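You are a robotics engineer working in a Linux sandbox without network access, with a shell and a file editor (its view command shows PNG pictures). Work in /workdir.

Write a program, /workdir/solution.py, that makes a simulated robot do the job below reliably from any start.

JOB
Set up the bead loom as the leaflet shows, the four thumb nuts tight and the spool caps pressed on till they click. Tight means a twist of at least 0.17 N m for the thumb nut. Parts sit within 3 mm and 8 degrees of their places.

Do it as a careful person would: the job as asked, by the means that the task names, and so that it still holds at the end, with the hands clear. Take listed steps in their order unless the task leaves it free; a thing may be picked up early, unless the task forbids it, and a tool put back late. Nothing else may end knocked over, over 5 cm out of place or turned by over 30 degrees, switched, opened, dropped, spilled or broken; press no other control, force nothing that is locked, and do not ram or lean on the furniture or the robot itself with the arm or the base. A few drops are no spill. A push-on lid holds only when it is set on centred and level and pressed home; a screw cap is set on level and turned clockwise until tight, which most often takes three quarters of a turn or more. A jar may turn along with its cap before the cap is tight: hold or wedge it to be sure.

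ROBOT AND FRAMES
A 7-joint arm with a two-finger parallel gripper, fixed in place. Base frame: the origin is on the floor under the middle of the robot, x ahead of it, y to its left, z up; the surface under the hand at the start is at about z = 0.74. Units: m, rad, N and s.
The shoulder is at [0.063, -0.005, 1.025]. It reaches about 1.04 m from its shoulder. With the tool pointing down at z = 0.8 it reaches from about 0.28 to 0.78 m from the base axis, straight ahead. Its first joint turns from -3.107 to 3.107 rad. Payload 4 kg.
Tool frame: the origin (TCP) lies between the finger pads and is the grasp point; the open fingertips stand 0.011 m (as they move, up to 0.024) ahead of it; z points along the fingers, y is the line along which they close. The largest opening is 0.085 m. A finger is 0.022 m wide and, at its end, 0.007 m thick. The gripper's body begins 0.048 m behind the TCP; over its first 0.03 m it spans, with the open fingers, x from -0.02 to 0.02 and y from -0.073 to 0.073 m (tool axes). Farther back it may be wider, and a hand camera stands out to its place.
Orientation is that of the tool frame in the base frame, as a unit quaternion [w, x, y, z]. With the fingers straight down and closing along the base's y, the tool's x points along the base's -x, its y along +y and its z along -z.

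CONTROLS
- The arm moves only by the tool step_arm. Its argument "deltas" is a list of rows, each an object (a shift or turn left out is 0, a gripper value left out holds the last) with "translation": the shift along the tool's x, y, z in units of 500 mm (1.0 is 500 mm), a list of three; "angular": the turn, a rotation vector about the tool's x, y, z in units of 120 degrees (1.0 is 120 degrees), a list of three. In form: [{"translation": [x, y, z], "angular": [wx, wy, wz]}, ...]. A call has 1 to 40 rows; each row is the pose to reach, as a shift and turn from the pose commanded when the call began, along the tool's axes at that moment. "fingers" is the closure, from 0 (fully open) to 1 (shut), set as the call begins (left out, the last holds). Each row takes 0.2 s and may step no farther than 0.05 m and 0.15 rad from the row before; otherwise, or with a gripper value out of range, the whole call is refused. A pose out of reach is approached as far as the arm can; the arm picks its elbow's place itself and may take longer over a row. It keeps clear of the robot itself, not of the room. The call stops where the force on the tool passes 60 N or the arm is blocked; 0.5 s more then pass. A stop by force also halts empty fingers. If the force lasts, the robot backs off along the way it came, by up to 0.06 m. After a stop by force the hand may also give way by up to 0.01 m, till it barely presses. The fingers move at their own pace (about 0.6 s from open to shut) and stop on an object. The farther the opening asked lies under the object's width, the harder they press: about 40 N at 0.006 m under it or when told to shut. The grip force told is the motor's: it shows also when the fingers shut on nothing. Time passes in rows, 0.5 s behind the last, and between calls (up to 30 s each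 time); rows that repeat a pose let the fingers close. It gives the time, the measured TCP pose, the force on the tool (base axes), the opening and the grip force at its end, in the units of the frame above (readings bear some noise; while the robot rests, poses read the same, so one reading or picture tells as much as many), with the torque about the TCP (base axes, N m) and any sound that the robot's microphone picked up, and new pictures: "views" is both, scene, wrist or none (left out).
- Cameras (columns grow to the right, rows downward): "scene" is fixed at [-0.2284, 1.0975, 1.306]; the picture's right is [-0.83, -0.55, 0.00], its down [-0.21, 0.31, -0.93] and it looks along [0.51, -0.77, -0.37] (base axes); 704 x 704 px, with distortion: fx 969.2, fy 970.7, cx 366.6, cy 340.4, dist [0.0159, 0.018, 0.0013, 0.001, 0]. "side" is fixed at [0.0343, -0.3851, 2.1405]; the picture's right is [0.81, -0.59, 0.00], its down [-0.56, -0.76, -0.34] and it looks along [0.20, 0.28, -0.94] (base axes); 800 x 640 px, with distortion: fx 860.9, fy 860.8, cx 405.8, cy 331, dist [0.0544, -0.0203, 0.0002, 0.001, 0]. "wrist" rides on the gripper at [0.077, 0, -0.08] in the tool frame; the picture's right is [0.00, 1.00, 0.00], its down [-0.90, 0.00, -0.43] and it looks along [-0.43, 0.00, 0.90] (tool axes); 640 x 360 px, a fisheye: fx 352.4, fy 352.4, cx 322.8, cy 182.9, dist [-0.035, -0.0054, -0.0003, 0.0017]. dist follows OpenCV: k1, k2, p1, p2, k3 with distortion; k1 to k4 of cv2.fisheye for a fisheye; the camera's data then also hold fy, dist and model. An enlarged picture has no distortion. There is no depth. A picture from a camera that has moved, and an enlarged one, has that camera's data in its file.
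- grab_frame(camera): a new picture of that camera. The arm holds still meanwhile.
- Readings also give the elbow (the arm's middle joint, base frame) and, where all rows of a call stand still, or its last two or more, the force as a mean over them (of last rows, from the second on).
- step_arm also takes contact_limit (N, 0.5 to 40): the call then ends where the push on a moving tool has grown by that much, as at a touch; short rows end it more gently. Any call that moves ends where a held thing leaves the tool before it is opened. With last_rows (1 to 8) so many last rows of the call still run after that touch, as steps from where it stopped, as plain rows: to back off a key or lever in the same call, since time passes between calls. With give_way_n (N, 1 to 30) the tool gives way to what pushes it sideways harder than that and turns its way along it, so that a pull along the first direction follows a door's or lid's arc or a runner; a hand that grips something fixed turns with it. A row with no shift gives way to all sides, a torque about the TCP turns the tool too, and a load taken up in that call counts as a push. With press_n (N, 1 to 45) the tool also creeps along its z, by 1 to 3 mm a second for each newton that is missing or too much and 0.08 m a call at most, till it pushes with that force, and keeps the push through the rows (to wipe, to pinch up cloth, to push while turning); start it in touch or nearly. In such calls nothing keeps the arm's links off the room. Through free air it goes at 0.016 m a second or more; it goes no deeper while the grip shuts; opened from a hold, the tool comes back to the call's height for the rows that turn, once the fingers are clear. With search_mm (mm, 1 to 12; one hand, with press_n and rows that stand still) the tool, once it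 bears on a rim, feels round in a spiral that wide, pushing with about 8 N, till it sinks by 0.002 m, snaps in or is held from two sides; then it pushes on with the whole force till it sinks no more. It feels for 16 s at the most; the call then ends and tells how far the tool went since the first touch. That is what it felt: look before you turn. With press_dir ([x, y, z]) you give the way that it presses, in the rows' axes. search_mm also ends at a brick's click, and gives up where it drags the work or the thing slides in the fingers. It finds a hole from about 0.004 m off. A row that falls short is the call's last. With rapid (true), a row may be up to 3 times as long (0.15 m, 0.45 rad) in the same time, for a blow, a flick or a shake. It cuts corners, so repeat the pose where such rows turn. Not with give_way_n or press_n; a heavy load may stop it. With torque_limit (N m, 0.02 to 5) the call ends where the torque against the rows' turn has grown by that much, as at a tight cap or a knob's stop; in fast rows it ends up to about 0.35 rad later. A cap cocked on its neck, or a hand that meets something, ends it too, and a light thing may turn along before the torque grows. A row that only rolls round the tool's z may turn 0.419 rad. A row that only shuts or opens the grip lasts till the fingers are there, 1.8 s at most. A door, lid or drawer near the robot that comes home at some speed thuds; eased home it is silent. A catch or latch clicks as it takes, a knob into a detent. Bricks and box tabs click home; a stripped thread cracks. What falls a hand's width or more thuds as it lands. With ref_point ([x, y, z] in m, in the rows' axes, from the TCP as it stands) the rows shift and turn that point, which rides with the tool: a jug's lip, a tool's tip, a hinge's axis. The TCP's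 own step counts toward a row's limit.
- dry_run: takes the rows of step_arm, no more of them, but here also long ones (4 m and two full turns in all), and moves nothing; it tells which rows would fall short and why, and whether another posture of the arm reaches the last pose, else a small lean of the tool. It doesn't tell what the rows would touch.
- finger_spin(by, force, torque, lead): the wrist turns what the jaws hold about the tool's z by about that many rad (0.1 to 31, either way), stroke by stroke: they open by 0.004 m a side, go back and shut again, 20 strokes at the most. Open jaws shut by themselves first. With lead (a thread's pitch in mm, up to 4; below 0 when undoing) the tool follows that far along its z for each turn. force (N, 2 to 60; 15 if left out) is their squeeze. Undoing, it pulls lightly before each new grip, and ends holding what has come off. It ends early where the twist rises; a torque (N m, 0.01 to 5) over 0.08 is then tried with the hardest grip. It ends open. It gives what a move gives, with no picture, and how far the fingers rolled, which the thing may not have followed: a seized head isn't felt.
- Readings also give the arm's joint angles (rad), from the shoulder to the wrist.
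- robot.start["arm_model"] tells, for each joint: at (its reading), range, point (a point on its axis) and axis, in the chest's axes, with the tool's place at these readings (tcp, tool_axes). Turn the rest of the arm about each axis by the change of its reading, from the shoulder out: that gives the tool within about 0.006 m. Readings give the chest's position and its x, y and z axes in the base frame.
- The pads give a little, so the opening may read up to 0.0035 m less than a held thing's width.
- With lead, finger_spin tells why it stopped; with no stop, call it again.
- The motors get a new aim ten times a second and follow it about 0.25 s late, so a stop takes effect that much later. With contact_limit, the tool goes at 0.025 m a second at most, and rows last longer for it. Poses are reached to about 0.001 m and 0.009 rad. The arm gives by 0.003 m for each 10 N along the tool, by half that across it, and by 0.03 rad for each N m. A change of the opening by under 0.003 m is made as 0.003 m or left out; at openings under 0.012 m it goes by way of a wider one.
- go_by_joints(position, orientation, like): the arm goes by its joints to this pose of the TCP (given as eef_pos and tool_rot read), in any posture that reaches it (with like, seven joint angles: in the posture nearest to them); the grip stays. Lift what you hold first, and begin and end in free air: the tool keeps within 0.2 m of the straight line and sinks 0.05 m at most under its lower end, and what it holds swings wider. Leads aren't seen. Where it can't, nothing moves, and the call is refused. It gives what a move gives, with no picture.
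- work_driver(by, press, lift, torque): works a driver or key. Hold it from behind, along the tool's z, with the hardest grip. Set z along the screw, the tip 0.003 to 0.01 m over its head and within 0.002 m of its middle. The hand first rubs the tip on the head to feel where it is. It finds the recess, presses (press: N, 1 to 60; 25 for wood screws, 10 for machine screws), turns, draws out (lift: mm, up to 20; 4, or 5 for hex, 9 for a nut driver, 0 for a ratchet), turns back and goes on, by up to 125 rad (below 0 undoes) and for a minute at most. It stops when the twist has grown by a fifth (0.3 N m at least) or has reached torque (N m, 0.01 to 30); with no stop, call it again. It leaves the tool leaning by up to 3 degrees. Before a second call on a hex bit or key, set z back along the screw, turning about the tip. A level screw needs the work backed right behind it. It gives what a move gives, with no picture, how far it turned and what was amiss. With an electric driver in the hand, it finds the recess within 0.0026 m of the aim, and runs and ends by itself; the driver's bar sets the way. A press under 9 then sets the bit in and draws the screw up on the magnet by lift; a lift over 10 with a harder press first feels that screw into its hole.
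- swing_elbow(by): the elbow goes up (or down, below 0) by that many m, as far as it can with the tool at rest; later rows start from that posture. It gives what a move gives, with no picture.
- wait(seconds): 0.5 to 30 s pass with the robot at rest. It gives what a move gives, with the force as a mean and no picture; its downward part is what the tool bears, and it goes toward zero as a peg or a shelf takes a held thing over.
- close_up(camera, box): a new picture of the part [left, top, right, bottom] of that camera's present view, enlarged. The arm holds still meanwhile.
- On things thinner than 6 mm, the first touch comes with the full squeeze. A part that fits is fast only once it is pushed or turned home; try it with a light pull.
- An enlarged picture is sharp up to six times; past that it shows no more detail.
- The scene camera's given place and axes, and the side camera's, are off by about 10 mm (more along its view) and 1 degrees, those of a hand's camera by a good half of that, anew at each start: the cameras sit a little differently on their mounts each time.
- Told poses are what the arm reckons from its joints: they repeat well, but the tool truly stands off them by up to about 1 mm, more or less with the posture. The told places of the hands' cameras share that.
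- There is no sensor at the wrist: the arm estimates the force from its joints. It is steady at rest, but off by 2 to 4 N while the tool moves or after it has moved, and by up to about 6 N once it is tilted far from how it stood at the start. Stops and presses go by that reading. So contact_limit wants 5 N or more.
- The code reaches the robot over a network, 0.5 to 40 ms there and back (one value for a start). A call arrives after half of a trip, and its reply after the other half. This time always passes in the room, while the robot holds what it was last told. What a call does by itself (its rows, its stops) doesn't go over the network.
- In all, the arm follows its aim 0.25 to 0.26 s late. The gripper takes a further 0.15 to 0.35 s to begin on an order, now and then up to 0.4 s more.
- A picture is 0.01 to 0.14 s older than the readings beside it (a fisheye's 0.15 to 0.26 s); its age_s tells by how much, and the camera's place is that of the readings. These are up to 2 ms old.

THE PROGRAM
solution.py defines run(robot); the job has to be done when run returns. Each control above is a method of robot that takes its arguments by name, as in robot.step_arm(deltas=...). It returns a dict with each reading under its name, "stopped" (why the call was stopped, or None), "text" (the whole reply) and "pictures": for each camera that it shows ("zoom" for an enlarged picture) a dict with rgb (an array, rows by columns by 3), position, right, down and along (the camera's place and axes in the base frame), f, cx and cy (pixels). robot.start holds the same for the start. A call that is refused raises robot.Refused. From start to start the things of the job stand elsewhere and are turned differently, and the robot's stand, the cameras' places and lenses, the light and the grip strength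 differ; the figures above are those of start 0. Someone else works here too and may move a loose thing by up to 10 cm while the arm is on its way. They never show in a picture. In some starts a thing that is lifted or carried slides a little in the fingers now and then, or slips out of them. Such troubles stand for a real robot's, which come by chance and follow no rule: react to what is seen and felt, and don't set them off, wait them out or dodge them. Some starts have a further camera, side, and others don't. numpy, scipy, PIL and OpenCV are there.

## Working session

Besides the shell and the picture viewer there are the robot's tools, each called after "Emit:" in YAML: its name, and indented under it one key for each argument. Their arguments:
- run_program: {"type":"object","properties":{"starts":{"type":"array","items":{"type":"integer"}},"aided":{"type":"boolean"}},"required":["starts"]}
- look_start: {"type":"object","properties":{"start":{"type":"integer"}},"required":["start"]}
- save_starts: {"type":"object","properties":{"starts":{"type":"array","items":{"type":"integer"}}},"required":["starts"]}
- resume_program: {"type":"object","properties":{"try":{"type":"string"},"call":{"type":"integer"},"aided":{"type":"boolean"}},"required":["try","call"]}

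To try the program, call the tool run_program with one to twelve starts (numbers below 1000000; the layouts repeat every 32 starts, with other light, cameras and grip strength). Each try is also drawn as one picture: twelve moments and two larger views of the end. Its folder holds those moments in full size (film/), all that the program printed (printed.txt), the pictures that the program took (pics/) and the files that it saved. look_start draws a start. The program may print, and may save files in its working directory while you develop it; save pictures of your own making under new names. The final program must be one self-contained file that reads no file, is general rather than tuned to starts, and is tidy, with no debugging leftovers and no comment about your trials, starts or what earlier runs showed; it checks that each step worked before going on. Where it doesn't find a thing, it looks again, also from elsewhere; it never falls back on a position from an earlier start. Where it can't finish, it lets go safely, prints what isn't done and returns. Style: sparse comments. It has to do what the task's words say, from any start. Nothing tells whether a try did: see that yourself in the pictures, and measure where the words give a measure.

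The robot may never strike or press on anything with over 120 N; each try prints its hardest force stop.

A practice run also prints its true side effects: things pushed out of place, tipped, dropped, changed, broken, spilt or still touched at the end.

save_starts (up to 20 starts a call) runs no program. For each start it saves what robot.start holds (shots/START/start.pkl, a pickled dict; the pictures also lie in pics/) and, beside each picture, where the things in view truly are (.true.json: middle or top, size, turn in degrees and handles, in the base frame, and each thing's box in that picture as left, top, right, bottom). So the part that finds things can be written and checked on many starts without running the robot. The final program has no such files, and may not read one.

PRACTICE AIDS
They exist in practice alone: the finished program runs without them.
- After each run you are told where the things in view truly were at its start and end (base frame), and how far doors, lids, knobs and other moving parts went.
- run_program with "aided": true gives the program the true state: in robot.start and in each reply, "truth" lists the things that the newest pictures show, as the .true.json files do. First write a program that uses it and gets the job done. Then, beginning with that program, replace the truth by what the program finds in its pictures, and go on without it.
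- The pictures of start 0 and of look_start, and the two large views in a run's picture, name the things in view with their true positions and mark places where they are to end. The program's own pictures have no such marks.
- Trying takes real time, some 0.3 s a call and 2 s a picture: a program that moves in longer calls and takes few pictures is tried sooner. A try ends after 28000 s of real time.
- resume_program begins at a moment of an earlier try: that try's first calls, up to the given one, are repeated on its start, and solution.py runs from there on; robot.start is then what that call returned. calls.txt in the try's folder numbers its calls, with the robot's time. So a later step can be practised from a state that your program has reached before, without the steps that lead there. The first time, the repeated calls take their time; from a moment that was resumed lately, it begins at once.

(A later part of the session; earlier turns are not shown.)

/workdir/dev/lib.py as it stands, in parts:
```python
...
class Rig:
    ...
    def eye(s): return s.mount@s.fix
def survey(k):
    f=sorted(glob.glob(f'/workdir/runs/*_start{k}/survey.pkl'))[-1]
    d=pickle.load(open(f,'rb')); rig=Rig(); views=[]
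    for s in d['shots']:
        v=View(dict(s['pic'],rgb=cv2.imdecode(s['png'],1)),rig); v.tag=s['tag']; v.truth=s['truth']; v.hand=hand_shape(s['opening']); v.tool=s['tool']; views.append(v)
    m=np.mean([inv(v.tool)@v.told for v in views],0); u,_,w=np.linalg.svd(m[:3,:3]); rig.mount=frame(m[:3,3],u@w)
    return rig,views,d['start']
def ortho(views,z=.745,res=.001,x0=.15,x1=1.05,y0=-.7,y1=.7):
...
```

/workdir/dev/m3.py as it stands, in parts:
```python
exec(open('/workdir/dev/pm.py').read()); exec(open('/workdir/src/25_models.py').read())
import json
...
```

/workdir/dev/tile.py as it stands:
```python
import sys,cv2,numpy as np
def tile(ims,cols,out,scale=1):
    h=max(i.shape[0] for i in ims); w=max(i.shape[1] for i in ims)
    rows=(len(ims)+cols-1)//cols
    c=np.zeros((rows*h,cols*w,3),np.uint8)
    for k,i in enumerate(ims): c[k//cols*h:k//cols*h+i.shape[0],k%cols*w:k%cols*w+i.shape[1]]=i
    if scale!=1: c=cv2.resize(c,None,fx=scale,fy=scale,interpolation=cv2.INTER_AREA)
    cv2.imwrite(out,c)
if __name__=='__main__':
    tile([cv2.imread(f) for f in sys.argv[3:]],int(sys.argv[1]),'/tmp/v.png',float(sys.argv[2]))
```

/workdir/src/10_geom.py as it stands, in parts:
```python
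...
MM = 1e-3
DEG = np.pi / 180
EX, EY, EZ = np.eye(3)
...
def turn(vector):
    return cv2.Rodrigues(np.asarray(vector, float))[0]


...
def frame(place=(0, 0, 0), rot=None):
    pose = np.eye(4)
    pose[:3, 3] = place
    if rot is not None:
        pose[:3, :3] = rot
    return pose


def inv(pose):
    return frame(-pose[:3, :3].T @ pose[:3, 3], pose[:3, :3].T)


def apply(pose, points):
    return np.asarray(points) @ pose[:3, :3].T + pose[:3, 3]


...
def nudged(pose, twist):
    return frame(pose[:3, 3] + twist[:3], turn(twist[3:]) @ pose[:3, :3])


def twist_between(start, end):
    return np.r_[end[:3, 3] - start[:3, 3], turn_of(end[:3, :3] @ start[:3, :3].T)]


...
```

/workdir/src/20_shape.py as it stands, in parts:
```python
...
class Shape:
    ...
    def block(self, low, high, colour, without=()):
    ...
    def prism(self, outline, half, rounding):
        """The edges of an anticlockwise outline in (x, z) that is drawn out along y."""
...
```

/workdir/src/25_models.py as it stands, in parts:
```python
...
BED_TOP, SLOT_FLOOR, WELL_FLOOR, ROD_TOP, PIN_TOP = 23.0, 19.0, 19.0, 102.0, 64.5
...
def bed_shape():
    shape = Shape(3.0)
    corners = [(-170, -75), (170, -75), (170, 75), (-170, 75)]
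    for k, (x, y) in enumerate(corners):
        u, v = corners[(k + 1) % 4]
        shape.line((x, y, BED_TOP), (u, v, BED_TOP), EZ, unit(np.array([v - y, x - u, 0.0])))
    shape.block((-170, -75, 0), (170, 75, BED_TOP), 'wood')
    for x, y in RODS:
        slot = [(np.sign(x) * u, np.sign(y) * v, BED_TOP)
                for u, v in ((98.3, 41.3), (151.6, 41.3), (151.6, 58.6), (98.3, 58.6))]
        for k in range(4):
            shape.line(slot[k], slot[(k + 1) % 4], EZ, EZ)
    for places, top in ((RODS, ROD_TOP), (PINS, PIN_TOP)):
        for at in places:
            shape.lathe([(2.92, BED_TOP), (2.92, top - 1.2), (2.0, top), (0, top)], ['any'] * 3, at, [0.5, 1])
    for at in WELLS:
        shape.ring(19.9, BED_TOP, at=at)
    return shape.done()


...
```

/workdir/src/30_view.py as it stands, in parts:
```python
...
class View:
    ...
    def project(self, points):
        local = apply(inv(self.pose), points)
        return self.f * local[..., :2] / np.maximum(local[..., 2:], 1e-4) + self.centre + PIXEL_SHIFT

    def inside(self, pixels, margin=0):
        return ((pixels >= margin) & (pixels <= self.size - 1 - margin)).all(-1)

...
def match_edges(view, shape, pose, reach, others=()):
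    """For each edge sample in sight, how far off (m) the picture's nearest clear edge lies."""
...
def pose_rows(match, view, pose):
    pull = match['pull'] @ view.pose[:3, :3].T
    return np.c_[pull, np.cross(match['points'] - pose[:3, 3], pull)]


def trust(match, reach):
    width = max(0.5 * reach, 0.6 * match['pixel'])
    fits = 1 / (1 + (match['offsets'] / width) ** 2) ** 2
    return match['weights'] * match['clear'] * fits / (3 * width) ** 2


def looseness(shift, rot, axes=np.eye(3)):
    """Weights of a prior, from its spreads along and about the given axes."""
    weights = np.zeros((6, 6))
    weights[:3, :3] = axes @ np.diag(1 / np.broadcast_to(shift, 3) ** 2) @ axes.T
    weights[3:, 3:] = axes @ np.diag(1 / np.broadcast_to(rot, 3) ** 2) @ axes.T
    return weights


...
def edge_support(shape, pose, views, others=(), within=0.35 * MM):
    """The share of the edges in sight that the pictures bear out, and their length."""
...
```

Emit:
run_program:
  starts: [2,3,4,5,6,7,8,9,10,11,12,13]
  aided: true

```text
start 2: the program ran to its end; ended at 52 s after 56 calls; force stops 0; side effects: none; picture: runs/008_start2/film.png
truly, at the start (base frame, m): loom bed middle [0.509, -0.057, 0.791], turned 138.0 degrees; loom cheek middle [0.571, 0.271, 0.779], turned -72.0 degrees; loom cheek middle [0.615, 0.285, 0.779], turned 90.0 degrees; loom cheek middle [0.337, 0.248, 0.77], turned -91.0 degrees; loom cheek middle [0.737, 0.232, 0.77], turned 118.0 degrees; warp roller middle [0.533, 0.198, 0.76], turned -69.0 degrees; spring bridge middle [0.615, -0.385, 0.757], turned -180.0 degrees; black thread spool middle [0.454, -0.483, 0.765], turned 39.0 degrees; teal seed bead tin middle [0.372, 0.355, 0.756], turned -27.0 degrees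; warp roller middle [0.443, 0.24, 0.76], turned -180.0 degrees; spring bridge middle [0.561, -0.385, 0.757], turned -180.0 degrees; white thread spool middle [0.639, -0.515, 0.753], turned -178.0 degrees; red seed bead tin middle [0.384, 0.285, 0.76], turned 90.0 degrees; thumb nut middle [0.505, -0.421, 0.757], turned -30.0 degrees; thumb nut middle [0.504, -0.357, 0.757], turned 90.0 degrees; thumb nut middle [0.452, -0.387, 0.757], turned 21.0 degrees
truly, at the end (base frame, m): loom bed middle [0.509, -0.057, 0.791], turned 138.0 degrees; loom cheek middle [0.571, 0.271, 0.779], turned -72.0 degrees; loom cheek middle [0.615, 0.285, 0.779], turned 90.0 degrees; loom cheek middle [0.337, 0.248, 0.77], turned -91.0 degrees; loom cheek middle [0.737, 0.232, 0.77], turned 118.0 degrees; warp roller middle [0.533, 0.198, 0.76], turned -69.0 degrees; spring bridge middle [0.615, -0.385, 0.757], turned -180.0 degrees; black thread spool middle [0.454, -0.483, 0.765], turned 39.0 degrees; teal seed bead tin middle [0.372, 0.355, 0.756], turned -27.0 degrees; warp roller middle [0.443, 0.24, 0.76], turned -180.0 degrees; spring bridge middle [0.561, -0.385, 0.757], turned -180.0 degrees; white thread spool middle [0.639, -0.515, 0.753], turned -178.0 degrees; red seed bead tin middle [0.384, 0.285, 0.76], turned 90.0 degrees; thumb nut middle [0.505, -0.421, 0.757], turned -30.0 degrees; thumb nut middle [0.504, -0.357, 0.757], turned 90.0 degrees; thumb nut middle [0.452, -0.387, 0.757], turned 21.0 degrees

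start 3: the program ran to its end; ended at 51 s after 56 calls; force stops 0; side effects: none; picture: runs/008_start3/film.png
truly, at the start (base frame, m): loom bed middle [0.481, 0.058, 0.791], turned -142.0 degrees; loom cheek middle [0.64, 0.539, 0.749], turned -1.0 degrees; loom cheek middle [0.745, 0.447, 0.77], turned 135.0 degrees; loom cheek middle [0.401, 0.34, 0.779], turned 112.0 degrees; loom cheek middle [0.673, 0.251, 0.77], turned -16.0 degrees; warp roller middle [0.538, 0.317, 0.76], turned -35.0 degrees; spring bridge middle [0.619, -0.235, 0.757], turned -177.0 degrees; black thread spool middle [0.366, -0.316, 0.765], turned -170.0 degrees; teal seed bead tin middle [0.557, 0.5, 0.757], turned 5.0 degrees; warp roller middle [0.443, 0.39, 0.76], turned -180.0 degrees; spring bridge middle [0.565, -0.238, 0.757], turned -177.0 degrees; white thread spool middle [0.552, -0.342, 0.765], turned -23.0 degrees; red seed bead tin middle [0.568, 0.435, 0.76], turned 141.0 degrees; thumb nut middle [0.504, -0.159, 0.757], turned 93.0 degrees; thumb nut middle [0.526, -0.214, 0.757], turned -67.0 degrees; thumb nut middle [0.51, -0.268, 0.757], turned 93.0 degrees
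truly, at the end (base frame, m): loom bed middle [0.481, 0.058, 0.791], turned -142.0 degrees; loom cheek middle [0.64, 0.539, 0.749], turned -1.0 degrees; loom cheek middle [0.745, 0.447, 0.77], turned 135.0 degrees; loom cheek middle [0.401, 0.34, 0.779], turned 112.0 degrees; loom cheek middle [0.673, 0.251, 0.77], turned -16.0 degrees; warp roller middle [0.538, 0.317, 0.76], turned -35.0 degrees; spring bridge middle [0.619, -0.235, 0.757], turned -177.0 degrees; black thread spool middle [0.366, -0.316, 0.765], turned -170.0 degrees; teal seed bead tin middle [0.557, 0.5, 0.757], turned 5.0 degrees; warp roller middle [0.443, 0.39, 0.76], turned -180.0 degrees; spring bridge middle [0.565, -0.238, 0.757], turned -177.0 degrees; white thread spool middle [0.552, -0.342, 0.765], turned -23.0 degrees; red seed bead tin middle [0.568, 0.435, 0.76], turned 141.0 degrees; thumb nut middle [0.504, -0.159, 0.757], turned 93.0 degrees; thumb nut middle [0.526, -0.214, 0.757], turned -67.0 degrees; thumb nut middle [0.51, -0.268, 0.757], turned 93.0 degrees

start 4: the program ran to its end; ended at 47 s after 53 calls; force stops 0; side effects: none; picture: runs/008_start4/film.png
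truly, at the start (base frame, m): loom bed middle [0.64, 0.08, 0.791], turned -90.0 degrees; loom cheek middle [0.568, 0.482, 0.779], turned 175.0 degrees; loom cheek middle [0.758, 0.246, 0.77], turned 37.0 degrees; loom cheek middle [0.653, 0.487, 0.779], turned 7.0 degrees; loom cheek middle [0.842, 0.353, 0.77], turned -160.0 degrees; warp roller middle [0.525, 0.258, 0.751], turned 87.0 degrees; spring bridge middle [0.715, -0.235, 0.757], turned 180.0 degrees; black thread spool middle [0.422, -0.3, 0.753], turned -92.0 degrees; teal seed bead tin middle [0.484, 0.345, 0.76], turned 90.0 degrees; warp roller middle [0.543, 0.39, 0.76], turned 180.0 degrees; spring bridge middle [0.606, -0.252, 0.757], turned 99.0 degrees; white thread spool middle [0.463, -0.197, 0.765], turned -54.0 degrees; red seed bead tin middle [0.47, 0.449, 0.76], turned 68.0 degrees; thumb nut middle [0.587, -0.113, 0.751], turned -66.0 degrees; thumb nut middle [0.555, -0.191, 0.757], turned -72.0 degrees; thumb nut middle [0.666, -0.115, 0.751], turned 38.0 degrees
truly, at the end (base frame, m): loom bed middle [0.64, 0.08, 0.791], turned -90.0 degrees; loom cheek middle [0.568, 0.482, 0.779], turned 175.0 degrees; loom cheek middle [0.758, 0.246, 0.77], turned 37.0 degrees; loom cheek middle [0.653, 0.487, 0.779], turned 7.0 degrees; loom cheek middle [0.842, 0.353, 0.77], turned -160.0 degrees; warp roller middle [0.525, 0.258, 0.751], turned 87.0 degrees; spring bridge middle [0.715, -0.235, 0.757], turned 180.0 degrees; black thread spool middle [0.422, -0.3, 0.753], turned -92.0 degrees; teal seed bead tin middle [0.484, 0.345, 0.76], turned 90.0 degrees; warp roller middle [0.543, 0.39, 0.76], turned 180.0 degrees; spring bridge middle [0.606, -0.252, 0.757], turned 99.0 degrees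; white thread spool middle [0.463, -0.197, 0.765], turned -54.0 degrees; red seed bead tin middle [0.47, 0.449, 0.76], turned 68.0 degrees; thumb nut middle [0.587, -0.113, 0.751], turned -66.0 degrees; thumb nut middle [0.555, -0.191, 0.757], turned -72.0 degrees; thumb nut middle [0.666, -0.115, 0.751], turned 38.0 degrees
skip 2.7 5 -0.2385045052462189

start 5: the program ran to its end; ended at 50 s after 56 calls; force stops 0; side effects: none; picture: runs/008_start5/film.png
truly, at the start (base frame, m): loom bed middle [0.584, 0.144, 0.791], turned 87.0 degrees; loom cheek middle [0.693, 0.524, 0.779], turned -113.0 degrees; loom cheek middle [0.751, 0.272, 0.77], turned -41.0 degrees; loom cheek middle [0.613, 0.534, 0.779], turned 7.0 degrees; loom cheek middle [0.709, 0.418, 0.779], turned 139.0 degrees; warp roller middle [0.618, 0.44, 0.76], turned -179.0 degrees; spring bridge middle [0.749, -0.234, 0.757], turned -81.0 degrees; black thread spool middle [0.706, -0.283, 0.765], turned -117.0 degrees; teal seed bead tin middle [0.49, 0.372, 0.76], turned -48.0 degrees; warp roller middle [0.564, 0.439, 0.76], turned -179.0 degrees; spring bridge middle [0.661, -0.185, 0.757], turned -180.0 degrees; white thread spool middle [0.537, -0.089, 0.765], turned 153.0 degrees; red seed bead tin middle [0.458, 0.442, 0.756], turned -62.0 degrees; thumb nut middle [0.602, -0.048, 0.748], turned -58.0 degrees; thumb nut middle [0.654, -0.065, 0.751], turned -19.0 degrees; thumb nut middle [0.604, -0.212, 0.757], turned 90.0 degrees
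truly, at the end (base frame, m): loom bed middle [0.584, 0.144, 0.791], turned 87.0 degrees; loom cheek middle [0.693, 0.524, 0.779], turned -113.0 degrees; loom cheek middle [0.751, 0.272, 0.77], turned -41.0 degrees; loom cheek middle [0.613, 0.534, 0.779], turned 7.0 degrees; loom cheek middle [0.709, 0.418, 0.779], turned 139.0 degrees; warp roller middle [0.618, 0.44, 0.76], turned -179.0 degrees; spring bridge middle [0.749, -0.234, 0.757], turned -81.0 degrees; black thread spool middle [0.706, -0.283, 0.765], turned -117.0 degrees; teal seed bead tin middle [0.49, 0.372, 0.76], turned -48.0 degrees; warp roller middle [0.564, 0.439, 0.76], turned -179.0 degrees; spring bridge middle [0.661, -0.185, 0.757], turned -180.0 degrees; white thread spool middle [0.537, -0.089, 0.765], turned 153.0 degrees; red seed bead tin middle [0.458, 0.442, 0.756], turned -62.0 degrees; thumb nut middle [0.602, -0.048, 0.748], turned -58.0 degrees; thumb nut middle [0.654, -0.065, 0.751], turned -19.0 degrees; thumb nut middle [0.604, -0.212, 0.757], turned 90.0 degrees

start 6: the program ran to its end; ended at 52 s after 56 calls; force stops 0; side effects: none; picture: runs/008_start6/film.png
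truly, at the start (base frame, m): loom bed middle [0.51, -0.061, 0.791], turned -30.0 degrees; loom cheek middle [0.385, 0.347, 0.779], turned -20.0 degrees; loom cheek middle [0.622, 0.293, 0.779], turned 89.0 degrees; loom cheek middle [0.368, 0.228, 0.779], turned -101.0 degrees; loom cheek middle [0.593, 0.203, 0.779], turned -63.0 degrees; warp roller middle [0.536, 0.238, 0.76], turned 10.0 degrees; spring bridge middle [0.647, -0.358, 0.757], turned 55.0 degrees; black thread spool middle [0.576, -0.472, 0.765], turned 94.0 degrees; teal seed bead tin middle [0.342, 0.168, 0.756], turned 90.0 degrees; warp roller middle [0.449, 0.252, 0.76], turned 179.0 degrees; spring bridge middle [0.561, -0.385, 0.757], turned -180.0 degrees; white thread spool middle [0.455, -0.521, 0.753], turned 0.0 degrees; red seed bead tin middle [0.391, 0.299, 0.76], turned 89.0 degrees; thumb nut middle [0.484, -0.284, 0.757], turned 172.0 degrees; thumb nut middle [0.504, -0.357, 0.757], turned 90.0 degrees; thumb nut middle [0.504, -0.412, 0.757], turned 90.0 degrees
truly, at the end (base frame, m): loom bed middle [0.51, -0.061, 0.791], turned -30.0 degrees; loom cheek middle [0.385, 0.347, 0.779], turned -20.0 degrees; loom cheek middle [0.622, 0.293, 0.779], turned 89.0 degrees; loom cheek middle [0.368, 0.228, 0.779], turned -101.0 degrees; loom cheek middle [0.593, 0.203, 0.779], turned -63.0 degrees; warp roller middle [0.536, 0.238, 0.76], turned 10.0 degrees; spring bridge middle [0.647, -0.358, 0.757], turned 55.0 degrees; black thread spool middle [0.576, -0.472, 0.765], turned 94.0 degrees; teal seed bead tin middle [0.342, 0.168, 0.756], turned 90.0 degrees; warp roller middle [0.449, 0.252, 0.76], turned 179.0 degrees; spring bridge middle [0.561, -0.385, 0.757], turned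 -180.0 degrees; white thread spool middle [0.455, -0.521, 0.753], turned 0.0 degrees; red seed bead tin middle [0.391, 0.299, 0.76], turned 89.0 degrees; thumb nut middle [0.484, -0.284, 0.757], turned 172.0 degrees; thumb nut middle [0.504, -0.357, 0.757], turned 90.0 degrees; thumb nut middle [0.504, -0.412, 0.757], turned 90.0 degrees

start 7: the program ran to its end; ended at 50 s after 56 calls; force stops 0; side effects: none; picture: runs/008_start7/film.png
truly, at the start (base frame, m): loom bed middle [0.508, 0.076, 0.791], turned 41.0 degrees; loom cheek middle [0.572, 0.45, 0.779], turned 16.0 degrees; loom cheek middle [0.729, 0.45, 0.77], turned 13.0 degrees; loom cheek middle [0.557, 0.345, 0.779], turned 90.0 degrees; loom cheek middle [0.68, 0.291, 0.748], turned -90.0 degrees; warp roller middle [0.497, 0.39, 0.76], turned 180.0 degrees; spring bridge middle [0.639, -0.263, 0.757], turned 33.0 degrees; black thread spool middle [0.316, -0.24, 0.753], turned -84.0 degrees; teal seed bead tin middle [0.357, 0.379, 0.76], turned -160.0 degrees; warp roller middle [0.443, 0.39, 0.76], turned 180.0 degrees; spring bridge middle [0.561, -0.235, 0.757], turned -180.0 degrees; white thread spool middle [0.393, -0.15, 0.765], turned 114.0 degrees; red seed bead tin middle [0.391, 0.477, 0.76], turned -81.0 degrees; thumb nut middle [0.483, -0.159, 0.757], turned 139.0 degrees; thumb nut middle [0.504, -0.207, 0.757], turned 90.0 degrees; thumb nut middle [0.544, -0.134, 0.757], turned 5.0 degrees
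truly, at the end (base frame, m): loom bed middle [0.508, 0.076, 0.791], turned 41.0 degrees; loom cheek middle [0.572, 0.45, 0.779], turned 16.0 degrees; loom cheek middle [0.729, 0.45, 0.77], turned 13.0 degrees; loom cheek middle [0.557, 0.345, 0.779], turned 90.0 degrees; loom cheek middle [0.68, 0.291, 0.748], turned -90.0 degrees; warp roller middle [0.497, 0.39, 0.76], turned 180.0 degrees; spring bridge middle [0.639, -0.263, 0.757], turned 33.0 degrees; black thread spool middle [0.316, -0.24, 0.753], turned -84.0 degrees; teal seed bead tin middle [0.357, 0.379, 0.76], turned -160.0 degrees; warp roller middle [0.443, 0.39, 0.76], turned 180.0 degrees; spring bridge middle [0.561, -0.235, 0.757], turned -180.0 degrees; white thread spool middle [0.393, -0.15, 0.765], turned 114.0 degrees; red seed bead tin middle [0.391, 0.477, 0.76], turned -81.0 degrees; thumb nut middle [0.483, -0.159, 0.757], turned 139.0 degrees; thumb nut middle [0.504, -0.207, 0.757], turned 90.0 degrees; thumb nut middle [0.544, -0.134, 0.757], turned 5.0 degrees

start 8: the program ran to its end; ended at 51 s after 56 calls; force stops 0; side effects: none; picture: runs/008_start8/film.png
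truly, at the start (base frame, m): loom bed middle [0.482, -0.006, 0.791], turned -91.0 degrees; loom cheek middle [0.504, 0.376, 0.779], turned -60.0 degrees; loom cheek middle [0.677, 0.326, 0.77], turned 85.0 degrees; loom cheek middle [0.366, 0.166, 0.753], turned -142.0 degrees; loom cheek middle [0.718, 0.226, 0.77], turned -129.0 degrees; warp roller middle [0.453, 0.305, 0.76], turned -179.0 degrees; spring bridge middle [0.584, -0.348, 0.757], turned 15.0 degrees; black thread spool middle [0.377, -0.345, 0.765], turned 17.0 degrees; teal seed bead tin middle [0.295, 0.221, 0.756], turned -66.0 degrees; warp roller middle [0.399, 0.304, 0.76], turned -179.0 degrees; spring bridge middle [0.513, -0.371, 0.757], turned -178.0 degrees; white thread spool middle [0.379, -0.198, 0.753], turned -176.0 degrees; red seed bead tin middle [0.32, 0.366, 0.76], turned -165.0 degrees; thumb nut middle [0.442, -0.233, 0.757], turned 45.0 degrees; thumb nut middle [0.454, -0.307, 0.757], turned 90.0 degrees; thumb nut middle [0.427, -0.359, 0.757], turned -90.0 degrees
truly, at the end (base frame, m): loom bed middle [0.482, -0.006, 0.791], turned -91.0 degrees; loom cheek middle [0.504, 0.376, 0.779], turned -60.0 degrees; loom cheek middle [0.677, 0.326, 0.77], turned 85.0 degrees; loom cheek middle [0.366, 0.166, 0.753], turned -142.0 degrees; loom cheek middle [0.718, 0.226, 0.77], turned -129.0 degrees; warp roller middle [0.453, 0.305, 0.76], turned -179.0 degrees; spring bridge middle [0.584, -0.348, 0.757], turned 15.0 degrees; black thread spool middle [0.377, -0.345, 0.765], turned 17.0 degrees; teal seed bead tin middle [0.295, 0.221, 0.756], turned -66.0 degrees; warp roller middle [0.399, 0.304, 0.76], turned -179.0 degrees; spring bridge middle [0.513, -0.371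, 0.757], turned -178.0 degrees; white thread spool middle [0.379, -0.198, 0.753], turned -176.0 degrees; red seed bead tin middle [0.32, 0.366, 0.76], turned -165.0 degrees; thumb nut middle [0.442, -0.233, 0.757], turned 45.0 degrees; thumb nut middle [0.454, -0.307, 0.757], turned 90.0 degrees; thumb nut middle [0.427, -0.359, 0.757], turned -90.0 degrees

start 9: the program ran to its end; ended at 49 s after 56 calls; force stops 0; side effects: none; picture: runs/008_start9/film.png
truly, at the start (base frame, m): loom bed middle [0.508, 0.088, 0.791], turned 102.0 degrees; loom cheek middle [0.519, 0.502, 0.77], turned 6.0 degrees; loom cheek middle [0.583, 0.444, 0.779], turned -138.0 degrees; loom cheek middle [0.451, 0.477, 0.779], turned -176.0 degrees; loom cheek middle [0.632, 0.375, 0.779], turned 34.0 degrees; warp roller middle [0.497, 0.39, 0.76], turned -180.0 degrees; spring bridge middle [0.636, -0.301, 0.757], turned -50.0 degrees; black thread spool middle [0.361, -0.321, 0.765], turned 163.0 degrees; teal seed bead tin middle [0.366, 0.389, 0.76], turned -103.0 degrees; warp roller middle [0.443, 0.39, 0.76], turned -180.0 degrees; spring bridge middle [0.561, -0.235, 0.757], turned -180.0 degrees; white thread spool middle [0.318, -0.16, 0.753], turned -90.0 degrees; red seed bead tin middle [0.336, 0.28, 0.755], turned 129.0 degrees; thumb nut middle [0.498, -0.25, 0.757], turned 97.0 degrees; thumb nut middle [0.547, -0.138, 0.757], turned 9.0 degrees; thumb nut middle [0.458, -0.196, 0.757], turned 4.0 degrees
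truly, at the end (base frame, m): loom bed middle [0.508, 0.088, 0.791], turned 102.0 degrees; loom cheek middle [0.519, 0.502, 0.77], turned 6.0 degrees; loom cheek middle [0.583, 0.444, 0.779], turned -138.0 degrees; loom cheek middle [0.451, 0.477, 0.779], turned -176.0 degrees; loom cheek middle [0.632, 0.375, 0.779], turned 34.0 degrees; warp roller middle [0.497, 0.39, 0.76], turned -180.0 degrees; spring bridge middle [0.636, -0.301, 0.757], turned -50.0 degrees; black thread spool middle [0.361, -0.321, 0.765], turned 163.0 degrees; teal seed bead tin middle [0.366, 0.389, 0.76], turned -103.0 degrees; warp roller middle [0.443, 0.39, 0.76], turned -180.0 degrees; spring bridge middle [0.561, -0.235, 0.757], turned -180.0 degrees; white thread spool middle [0.318, -0.16, 0.753], turned -90.0 degrees; red seed bead tin middle [0.336, 0.28, 0.755], turned 129.0 degrees; thumb nut middle [0.498, -0.25, 0.757], turned 97.0 degrees; thumb nut middle [0.547, -0.138, 0.757], turned 9.0 degrees; thumb nut middle [0.458, -0.196, 0.757], turned 4.0 degrees

start 10: the program ran to its end; ended at 51 s after 56 calls; force stops 0; side effects: none; picture: runs/008_start10/film.png
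truly, at the start (base frame, m): loom bed middle [0.54, -0.02, 0.791], turned -90.0 degrees; loom cheek middle [0.594, 0.359, 0.779], turned -121.0 degrees; loom cheek middle [0.647, 0.118, 0.77], turned 105.0 degrees; loom cheek middle [0.557, 0.245, 0.779], turned 90.0 degrees; loom cheek middle [0.692, 0.268, 0.748], turned -144.0 degrees; warp roller middle [0.497, 0.29, 0.76], turned 180.0 degrees; spring bridge middle [0.615, -0.335, 0.757], turned 180.0 degrees; black thread spool middle [0.45, -0.355, 0.765], turned -120.0 degrees; teal seed bead tin middle [0.34, 0.177, 0.756], turned -168.0 degrees; warp roller middle [0.443, 0.29, 0.76], turned 180.0 degrees; spring bridge middle [0.561, -0.335, 0.757], turned 180.0 degrees; white thread spool middle [0.638, -0.436, 0.765], turned 148.0 degrees; red seed bead tin middle [0.351, 0.38, 0.76], turned -31.0 degrees; thumb nut middle [0.504, -0.253, 0.757], turned 90.0 degrees; thumb nut middle [0.488, -0.297, 0.757], turned -60.0 degrees; thumb nut middle [0.512, -0.352, 0.757], turned -25.0 degrees
truly, at the end (base frame, m): loom bed middle [0.54, -0.02, 0.791], turned -90.0 degrees; loom cheek middle [0.594, 0.359, 0.779], turned -121.0 degrees; loom cheek middle [0.647, 0.118, 0.77], turned 105.0 degrees; loom cheek middle [0.557, 0.245, 0.779], turned 90.0 degrees; loom cheek middle [0.692, 0.268, 0.748], turned -144.0 degrees; warp roller middle [0.497, 0.29, 0.76], turned 180.0 degrees; spring bridge middle [0.615, -0.335, 0.757], turned 180.0 degrees; black thread spool middle [0.45, -0.355, 0.765], turned -120.0 degrees; teal seed bead tin middle [0.34, 0.177, 0.756], turned -168.0 degrees; warp roller middle [0.443, 0.29, 0.76], turned 180.0 degrees; spring bridge middle [0.561, -0.335, 0.757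], turned 180.0 degrees; white thread spool middle [0.638, -0.436, 0.765], turned 148.0 degrees; red seed bead tin middle [0.351, 0.38, 0.76], turned -31.0 degrees; thumb nut middle [0.504, -0.253, 0.757], turned 90.0 degrees; thumb nut middle [0.488, -0.297, 0.757], turned -60.0 degrees; thumb nut middle [0.512, -0.352, 0.757], turned -25.0 degrees

start 11: the program ran to its end; ended at 49 s after 56 calls; force stops 0; side effects: none; picture: runs/008_start11/film.png
truly, at the start (base frame, m): loom bed middle [0.57, 0.028, 0.791], turned -91.0 degrees; loom cheek middle [0.553, 0.399, 0.779], turned 8.0 degrees; loom cheek middle [0.613, 0.375, 0.779], turned 88.0 degrees; loom cheek middle [0.639, 0.453, 0.77], turned -172.0 degrees; loom cheek middle [0.692, 0.291, 0.77], turned 98.0 degrees; warp roller middle [0.494, 0.334, 0.76], turned 178.0 degrees; spring bridge middle [0.616, -0.279, 0.757], turned -177.0 degrees; black thread spool middle [0.621, -0.377, 0.765], turned 111.0 degrees; teal seed bead tin middle [0.34, 0.303, 0.758], turned -34.0 degrees; warp roller middle [0.44, 0.335, 0.76], turned 178.0 degrees; spring bridge middle [0.562, -0.282, 0.757], turned -177.0 degrees; white thread spool middle [0.391, -0.159, 0.753], turned 1.0 degrees; red seed bead tin middle [0.335, 0.413, 0.756], turned 110.0 degrees; thumb nut middle [0.462, -0.28, 0.757], turned 104.0 degrees; thumb nut middle [0.509, -0.249, 0.757], turned -56.0 degrees; thumb nut middle [0.507, -0.312, 0.757], turned 93.0 degrees
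truly, at the end (base frame, m): loom bed middle [0.57, 0.028, 0.791], turned -91.0 degrees; loom cheek middle [0.553, 0.399, 0.779], turned 8.0 degrees; loom cheek middle [0.613, 0.375, 0.779], turned 88.0 degrees; loom cheek middle [0.639, 0.453, 0.77], turned -172.0 degrees; loom cheek middle [0.692, 0.291, 0.77], turned 98.0 degrees; warp roller middle [0.494, 0.334, 0.76], turned 178.0 degrees; spring bridge middle [0.616, -0.279, 0.757], turned -177.0 degrees; black thread spool middle [0.621, -0.377, 0.765], turned 111.0 degrees; teal seed bead tin middle [0.34, 0.303, 0.758], turned -34.0 degrees; warp roller middle [0.44, 0.335, 0.76], turned 178.0 degrees; spring bridge middle [0.562, -0.282, 0.757], turned -177.0 degrees; white thread spool middle [0.391, -0.159, 0.753], turned 1.0 degrees; red seed bead tin middle [0.335, 0.413, 0.756], turned 110.0 degrees; thumb nut middle [0.462, -0.28, 0.757], turned 104.0 degrees; thumb nut middle [0.509, -0.249, 0.757], turned -56.0 degrees; thumb nut middle [0.507, -0.312, 0.757], turned 93.0 degrees

start 12: the program ran to its end; ended at 52 s after 56 calls; force stops 0; side effects: none; picture: runs/008_start12/film.png
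truly, at the start (base frame, m): loom bed middle [0.503, 0.008, 0.791], turned 174.0 degrees; loom cheek middle [0.557, 0.425, 0.779], turned 100.0 degrees; loom cheek middle [0.749, 0.369, 0.77], turned -22.0 degrees; loom cheek middle [0.39, 0.2, 0.748], turned 23.0 degrees; loom cheek middle [0.645, 0.249, 0.779], turned 94.0 degrees; warp roller middle [0.498, 0.368, 0.76], turned 174.0 degrees; spring bridge middle [0.639, -0.348, 0.757], turned -29.0 degrees; black thread spool middle [0.314, -0.373, 0.753], turned 92.0 degrees; teal seed bead tin middle [0.36, 0.369, 0.76], turned 76.0 degrees; warp roller middle [0.443, 0.34, 0.76], turned -180.0 degrees; spring bridge middle [0.561, -0.285, 0.757], turned -180.0 degrees; white thread spool middle [0.322, -0.224, 0.753], turned -93.0 degrees; red seed bead tin middle [0.377, 0.437, 0.76], turned -173.0 degrees; thumb nut middle [0.471, -0.194, 0.757], turned 111.0 degrees; thumb nut middle [0.552, -0.188, 0.757], turned 28.0 degrees; thumb nut middle [0.511, -0.279, 0.757], turned 171.0 degrees
truly, at the end (base frame, m): loom bed middle [0.503, 0.008, 0.791], turned 174.0 degrees; loom cheek middle [0.557, 0.425, 0.779], turned 100.0 degrees; loom cheek middle [0.749, 0.369, 0.77], turned -22.0 degrees; loom cheek middle [0.39, 0.2, 0.748], turned 23.0 degrees; loom cheek middle [0.645, 0.249, 0.779], turned 94.0 degrees; warp roller middle [0.498, 0.368, 0.76], turned 174.0 degrees; spring bridge middle [0.639, -0.348, 0.757], turned -29.0 degrees; black thread spool middle [0.314, -0.373, 0.753], turned 92.0 degrees; teal seed bead tin middle [0.36, 0.369, 0.76], turned 76.0 degrees; warp roller middle [0.443, 0.34, 0.76], turned -180.0 degrees; spring bridge middle [0.561, -0.285, 0.757], turned -180.0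 degrees; white thread spool middle [0.322, -0.224, 0.753], turned -93.0 degrees; red seed bead tin middle [0.377, 0.437, 0.76], turned -173.0 degrees; thumb nut middle [0.471, -0.194, 0.757], turned 111.0 degrees; thumb nut middle [0.552, -0.188, 0.757], turned 28.0 degrees; thumb nut middle [0.511, -0.279, 0.757], turned 171.0 degrees

start 13: the program ran to its end; ended at 60 s after 58 calls; force stops 0; side effects: none; picture: runs/008_start13/film.png
truly, at the start (base frame, m): loom bed middle [0.531, 0.047, 0.791], turned 166.0 degrees; loom cheek middle [0.608, 0.376, 0.779], turned -127.0 degrees; loom cheek middle [0.803, 0.37, 0.77], turned 124.0 degrees; loom cheek middle [0.51, 0.476, 0.748], turned 4.0 degrees; loom cheek middle [0.734, 0.292, 0.748], turned 123.0 degrees; warp roller middle [0.541, 0.345, 0.76], turned -179.0 degrees; spring bridge middle [0.665, -0.285, 0.757], turned -180.0 degrees; black thread spool middle [0.446, -0.287, 0.765], turned -61.0 degrees; teal seed bead tin middle [0.388, 0.331, 0.758], turned 17.0 degrees; warp roller middle [0.494, 0.274, 0.76], turned -13.0 degrees; spring bridge middle [0.602, -0.325, 0.757], turned -178.0 degrees; white thread spool middle [0.491, -0.182, 0.765], turned 146.0 degrees; red seed bead tin middle [0.391, 0.229, 0.756], turned 160.0 degrees; thumb nut middle [0.538, -0.324, 0.757], turned 29.0 degrees; thumb nut middle [0.554, -0.257, 0.757], turned 90.0 degrees; thumb nut middle [0.608, -0.158, 0.748], turned -178.0 degrees
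truly, at the end (base frame, m): loom bed middle [0.531, 0.047, 0.791], turned 166.0 degrees; loom cheek middle [0.608, 0.376, 0.779], turned -127.0 degrees; loom cheek middle [0.803, 0.37, 0.77], turned 124.0 degrees; loom cheek middle [0.51, 0.476, 0.748], turned 4.0 degrees; loom cheek middle [0.734, 0.292, 0.748], turned 123.0 degrees; warp roller middle [0.541, 0.345, 0.76], turned -179.0 degrees; spring bridge middle [0.665, -0.285, 0.757], turned -180.0 degrees; black thread spool middle [0.446, -0.287, 0.765], turned -61.0 degrees; teal seed bead tin middle [0.388, 0.331, 0.758], turned 17.0 degrees; warp roller middle [0.494, 0.274, 0.76], turned -13.0 degrees; spring bridge middle [0.602, -0.325, 0.757], turned -178.0 degrees; white thread spool middle [0.491, -0.182, 0.765], turned 146.0 degrees; red seed bead tin middle [0.391, 0.229, 0.756], turned 160.0 degrees; thumb nut middle [0.538, -0.324, 0.757], turned 29.0 degrees; thumb nut middle [0.554, -0.257, 0.757], turned 90.0 degrees; thumb nut middle [0.608, -0.158, 0.748], turned -178.0 degrees
```

```bash
cd /workdir && python3 - <<'EOF'
s=open('src/30_view.py').read()
s+='''

def calibrate(shape, pose, views, reaches, prior):
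    """Fits the pose of a large thing and the camera's correction together."""
    rig, anchor = views[0].rig, pose
    for reach in reaches:
        normal = np.zeros((12, 12))
        normal[:6, :6], normal[6:, 6:] = prior, looseness(8 * MM, 0.8 * DEG)
        pushed = normal @ np.r_[twist_between(pose, anchor), twist_between(rig.fix, np.eye(4))]
        for view in views:
            match = match_edges(view, shape, pose, reach * MM)
            if match is None:
                continue
            camera_rows = -np.c_[match['pull'], np.cross(match['seen'], match['pull'])]
            rows = np.c_[pose_rows(match, view, pose), camera_rows]
            weighted = rows.T * trust(match, reach * MM)
            own, push = weighted @ rows, weighted @ match['offsets']
            # Each view may be off a little by itself, as the arm's own reckoning is.
            gain = own[:, 6:] @ np.linalg.inv(own[6:, 6:] + looseness(0.25 * MM, 0.0005))
            normal += own - gain @ own[6:]
            pushed += push - gain @ push[6:]
        step = np.linalg.solve(normal, pushed)
        pose, rig.fix = nudged(pose, step[:6]), rig.fix @ frame(step[6:9], turn(step[9:]))
    return pose
'''
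open('src/30_view.py','w').write(s)
s=open('src/25_models.py').read()
old=s[s.index("    corners = [(-170, -75)"):s.index("    shape.block((-170")]
s=s.replace(old,"    shape.prism([(-170, 0), (170, 0), (170, BED_TOP), (-170, BED_TOP)], 75, 0.5)\n")
open('src/25_models.py','w').write(s)
EOF
cat > /tmp/c1.py <<'EOF'
exec(open('/workdir/dev/lib.py').read())
import time
B=bed_shape(); out={}
for k in range(14):
    rig,views,st=survey(k); t=[t for t in st['truth'] if 'bed' in t['name']][0]
    P0=frame([*t['centre'][:2],.74],turn(EZ*t['yaw']*DEG)); P=P0; t0=time.time()
    vs=[v for v in views if v.inside(v.project(apply(P,B.face[::20,:3]))).mean()>.15]
    P=calibrate(B,P,vs,[12,12,8,8,5,5,3,3,2,2,1,1,.6,.6,.4,.4],looseness([.02,.02,.003],[.003,.003,.1]))
    print(k,len(vs),(twist_between(P0,P)*[1e3,1e3,1e3,57.3,57.3,57.3]).round(2),'fix',(twist_between(np.eye(4),rig.fix)*[1e3,1e3,1e3,57.3,57.3,57.3]).round(2),np.round(edge_support(B,P,vs),2),round(time.time()-t0,1))
    out[k]=(rig.fix,P)
pickle.dump(out,open('/workdir/dev/cal.pkl','wb'))
EOF
python3 /tmp/c1.py
```

```text
0 24 [ 1.29  0.18  0.37 -0.03 -0.18  0.04] fix [ 3.12 -6.68  9.41 -0.19  0.35 -0.03] [ 0.76 29.35] 2.9
1 26 [ 0.38  0.72  0.57 -0.   -0.07 -0.18] fix [ 2.74  4.12 -7.58 -0.52  0.11 -0.27] [ 0.82 29.24] 2.6
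2 24 [-0.26  0.02  0.35 -0.05  0.17  0.1 ] fix [-1.38  0.22  1.71 -0.13 -0.17  0.15] [ 0.78 31.11] 2.6
3 26 [ 0.2  -0.31  0.78 -0.06  0.02  0.32] fix [-2.79  3.84 -5.45 -0.29 -0.38  0.57] [ 0.77 33.14] 2.8
4 20 [-0.6   0.59 -0.03  0.05  0.03  0.03] fix [-1.81  8.52  9.34 -0.21  0.02  0.04] [ 0.78 23.97] 2.0
5 24 [ 0.26  0.42 -0.05  0.08 -0.    0.31] fix [-0.48 -1.62  6.67  0.27 -0.21  0.05] [ 0.81 27.92] 2.4
6 25 [-0.06  0.11 -0.02 -0.06  0.08 -0.37] fix [ 9.5   0.77 -5.69 -0.54  0.27 -0.4 ] [ 0.79 32.12] 2.6
7 25 [ 0.26 -1.41  0.67 -0.06 -0.05 -0.13] fix [ 4.96 -2.14  6.32 -0.1   0.61  0.21] [ 0.75 31.16] 2.5
8 23 [-0.77  0.08  0.4   0.01  0.01  0.14] fix [  3.98   3.19 -12.41  -0.08   0.46   0.54] [ 0.78 31.26] 2.5
9 22 [-0.27  0.14  0.44  0.04  0.01  0.29] fix [ 0.84 -1.4  -3.55  0.23  0.09  0.44] [ 0.81 28.21] 2.4
10 24 [ 0.34 -0.49  0.34 -0.04 -0.04  0.  ] fix [-0.8   3.36  2.59  0.56  0.28 -0.4 ] [ 0.81 28.52] 2.5
11 26 [ 0.67 -1.77  0.28 -0.13 -0.09  0.01] fix [-0.53  7.25  6.74  0.51 -0.41  0.44] [ 0.81 28.  ] 2.6
12 26 [ 0.86 -0.52  0.51 -0.05 -0.03  0.01] fix [ 2.75 -1.57 11.64 -0.06  0.05  0.22] [ 0.78 32.7 ] 3.0
13 27 [ 0.21  0.74  0.69  0.09 -0.07 -0.26] fix [-3.96  3.51 16.9   0.46  0.    0.28] [ 0.7 31.3] 3.0
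```

```bash
cd /workdir && cat >> dev/lib.py <<'EOF'
def calibrated(k):
    rig,views,st=survey(k); rig.fix,P=pickle.load(open('/workdir/dev/cal.pkl','rb'))[k]
    return rig,views,st,P
EOF
python3 - <<'EOF'
exec(open('/workdir/dev/lib.py').read())
ims=[]
for k in range(1,13):
    rig,views,st,P=calibrated(k)
    im=ortho([v for v in views if v.tag=='survey'],res=.002)[...,::-1].copy(); cv2.putText(im,str(k),(5,30),0,1,(0,255,0),2); ims.append(im)
cv2.imwrite('/tmp/o.png',np.vstack([np.hstack(ims[i*3:i*3+3]) for i in range(4)]))
EOF
```

```text
(no output)
```

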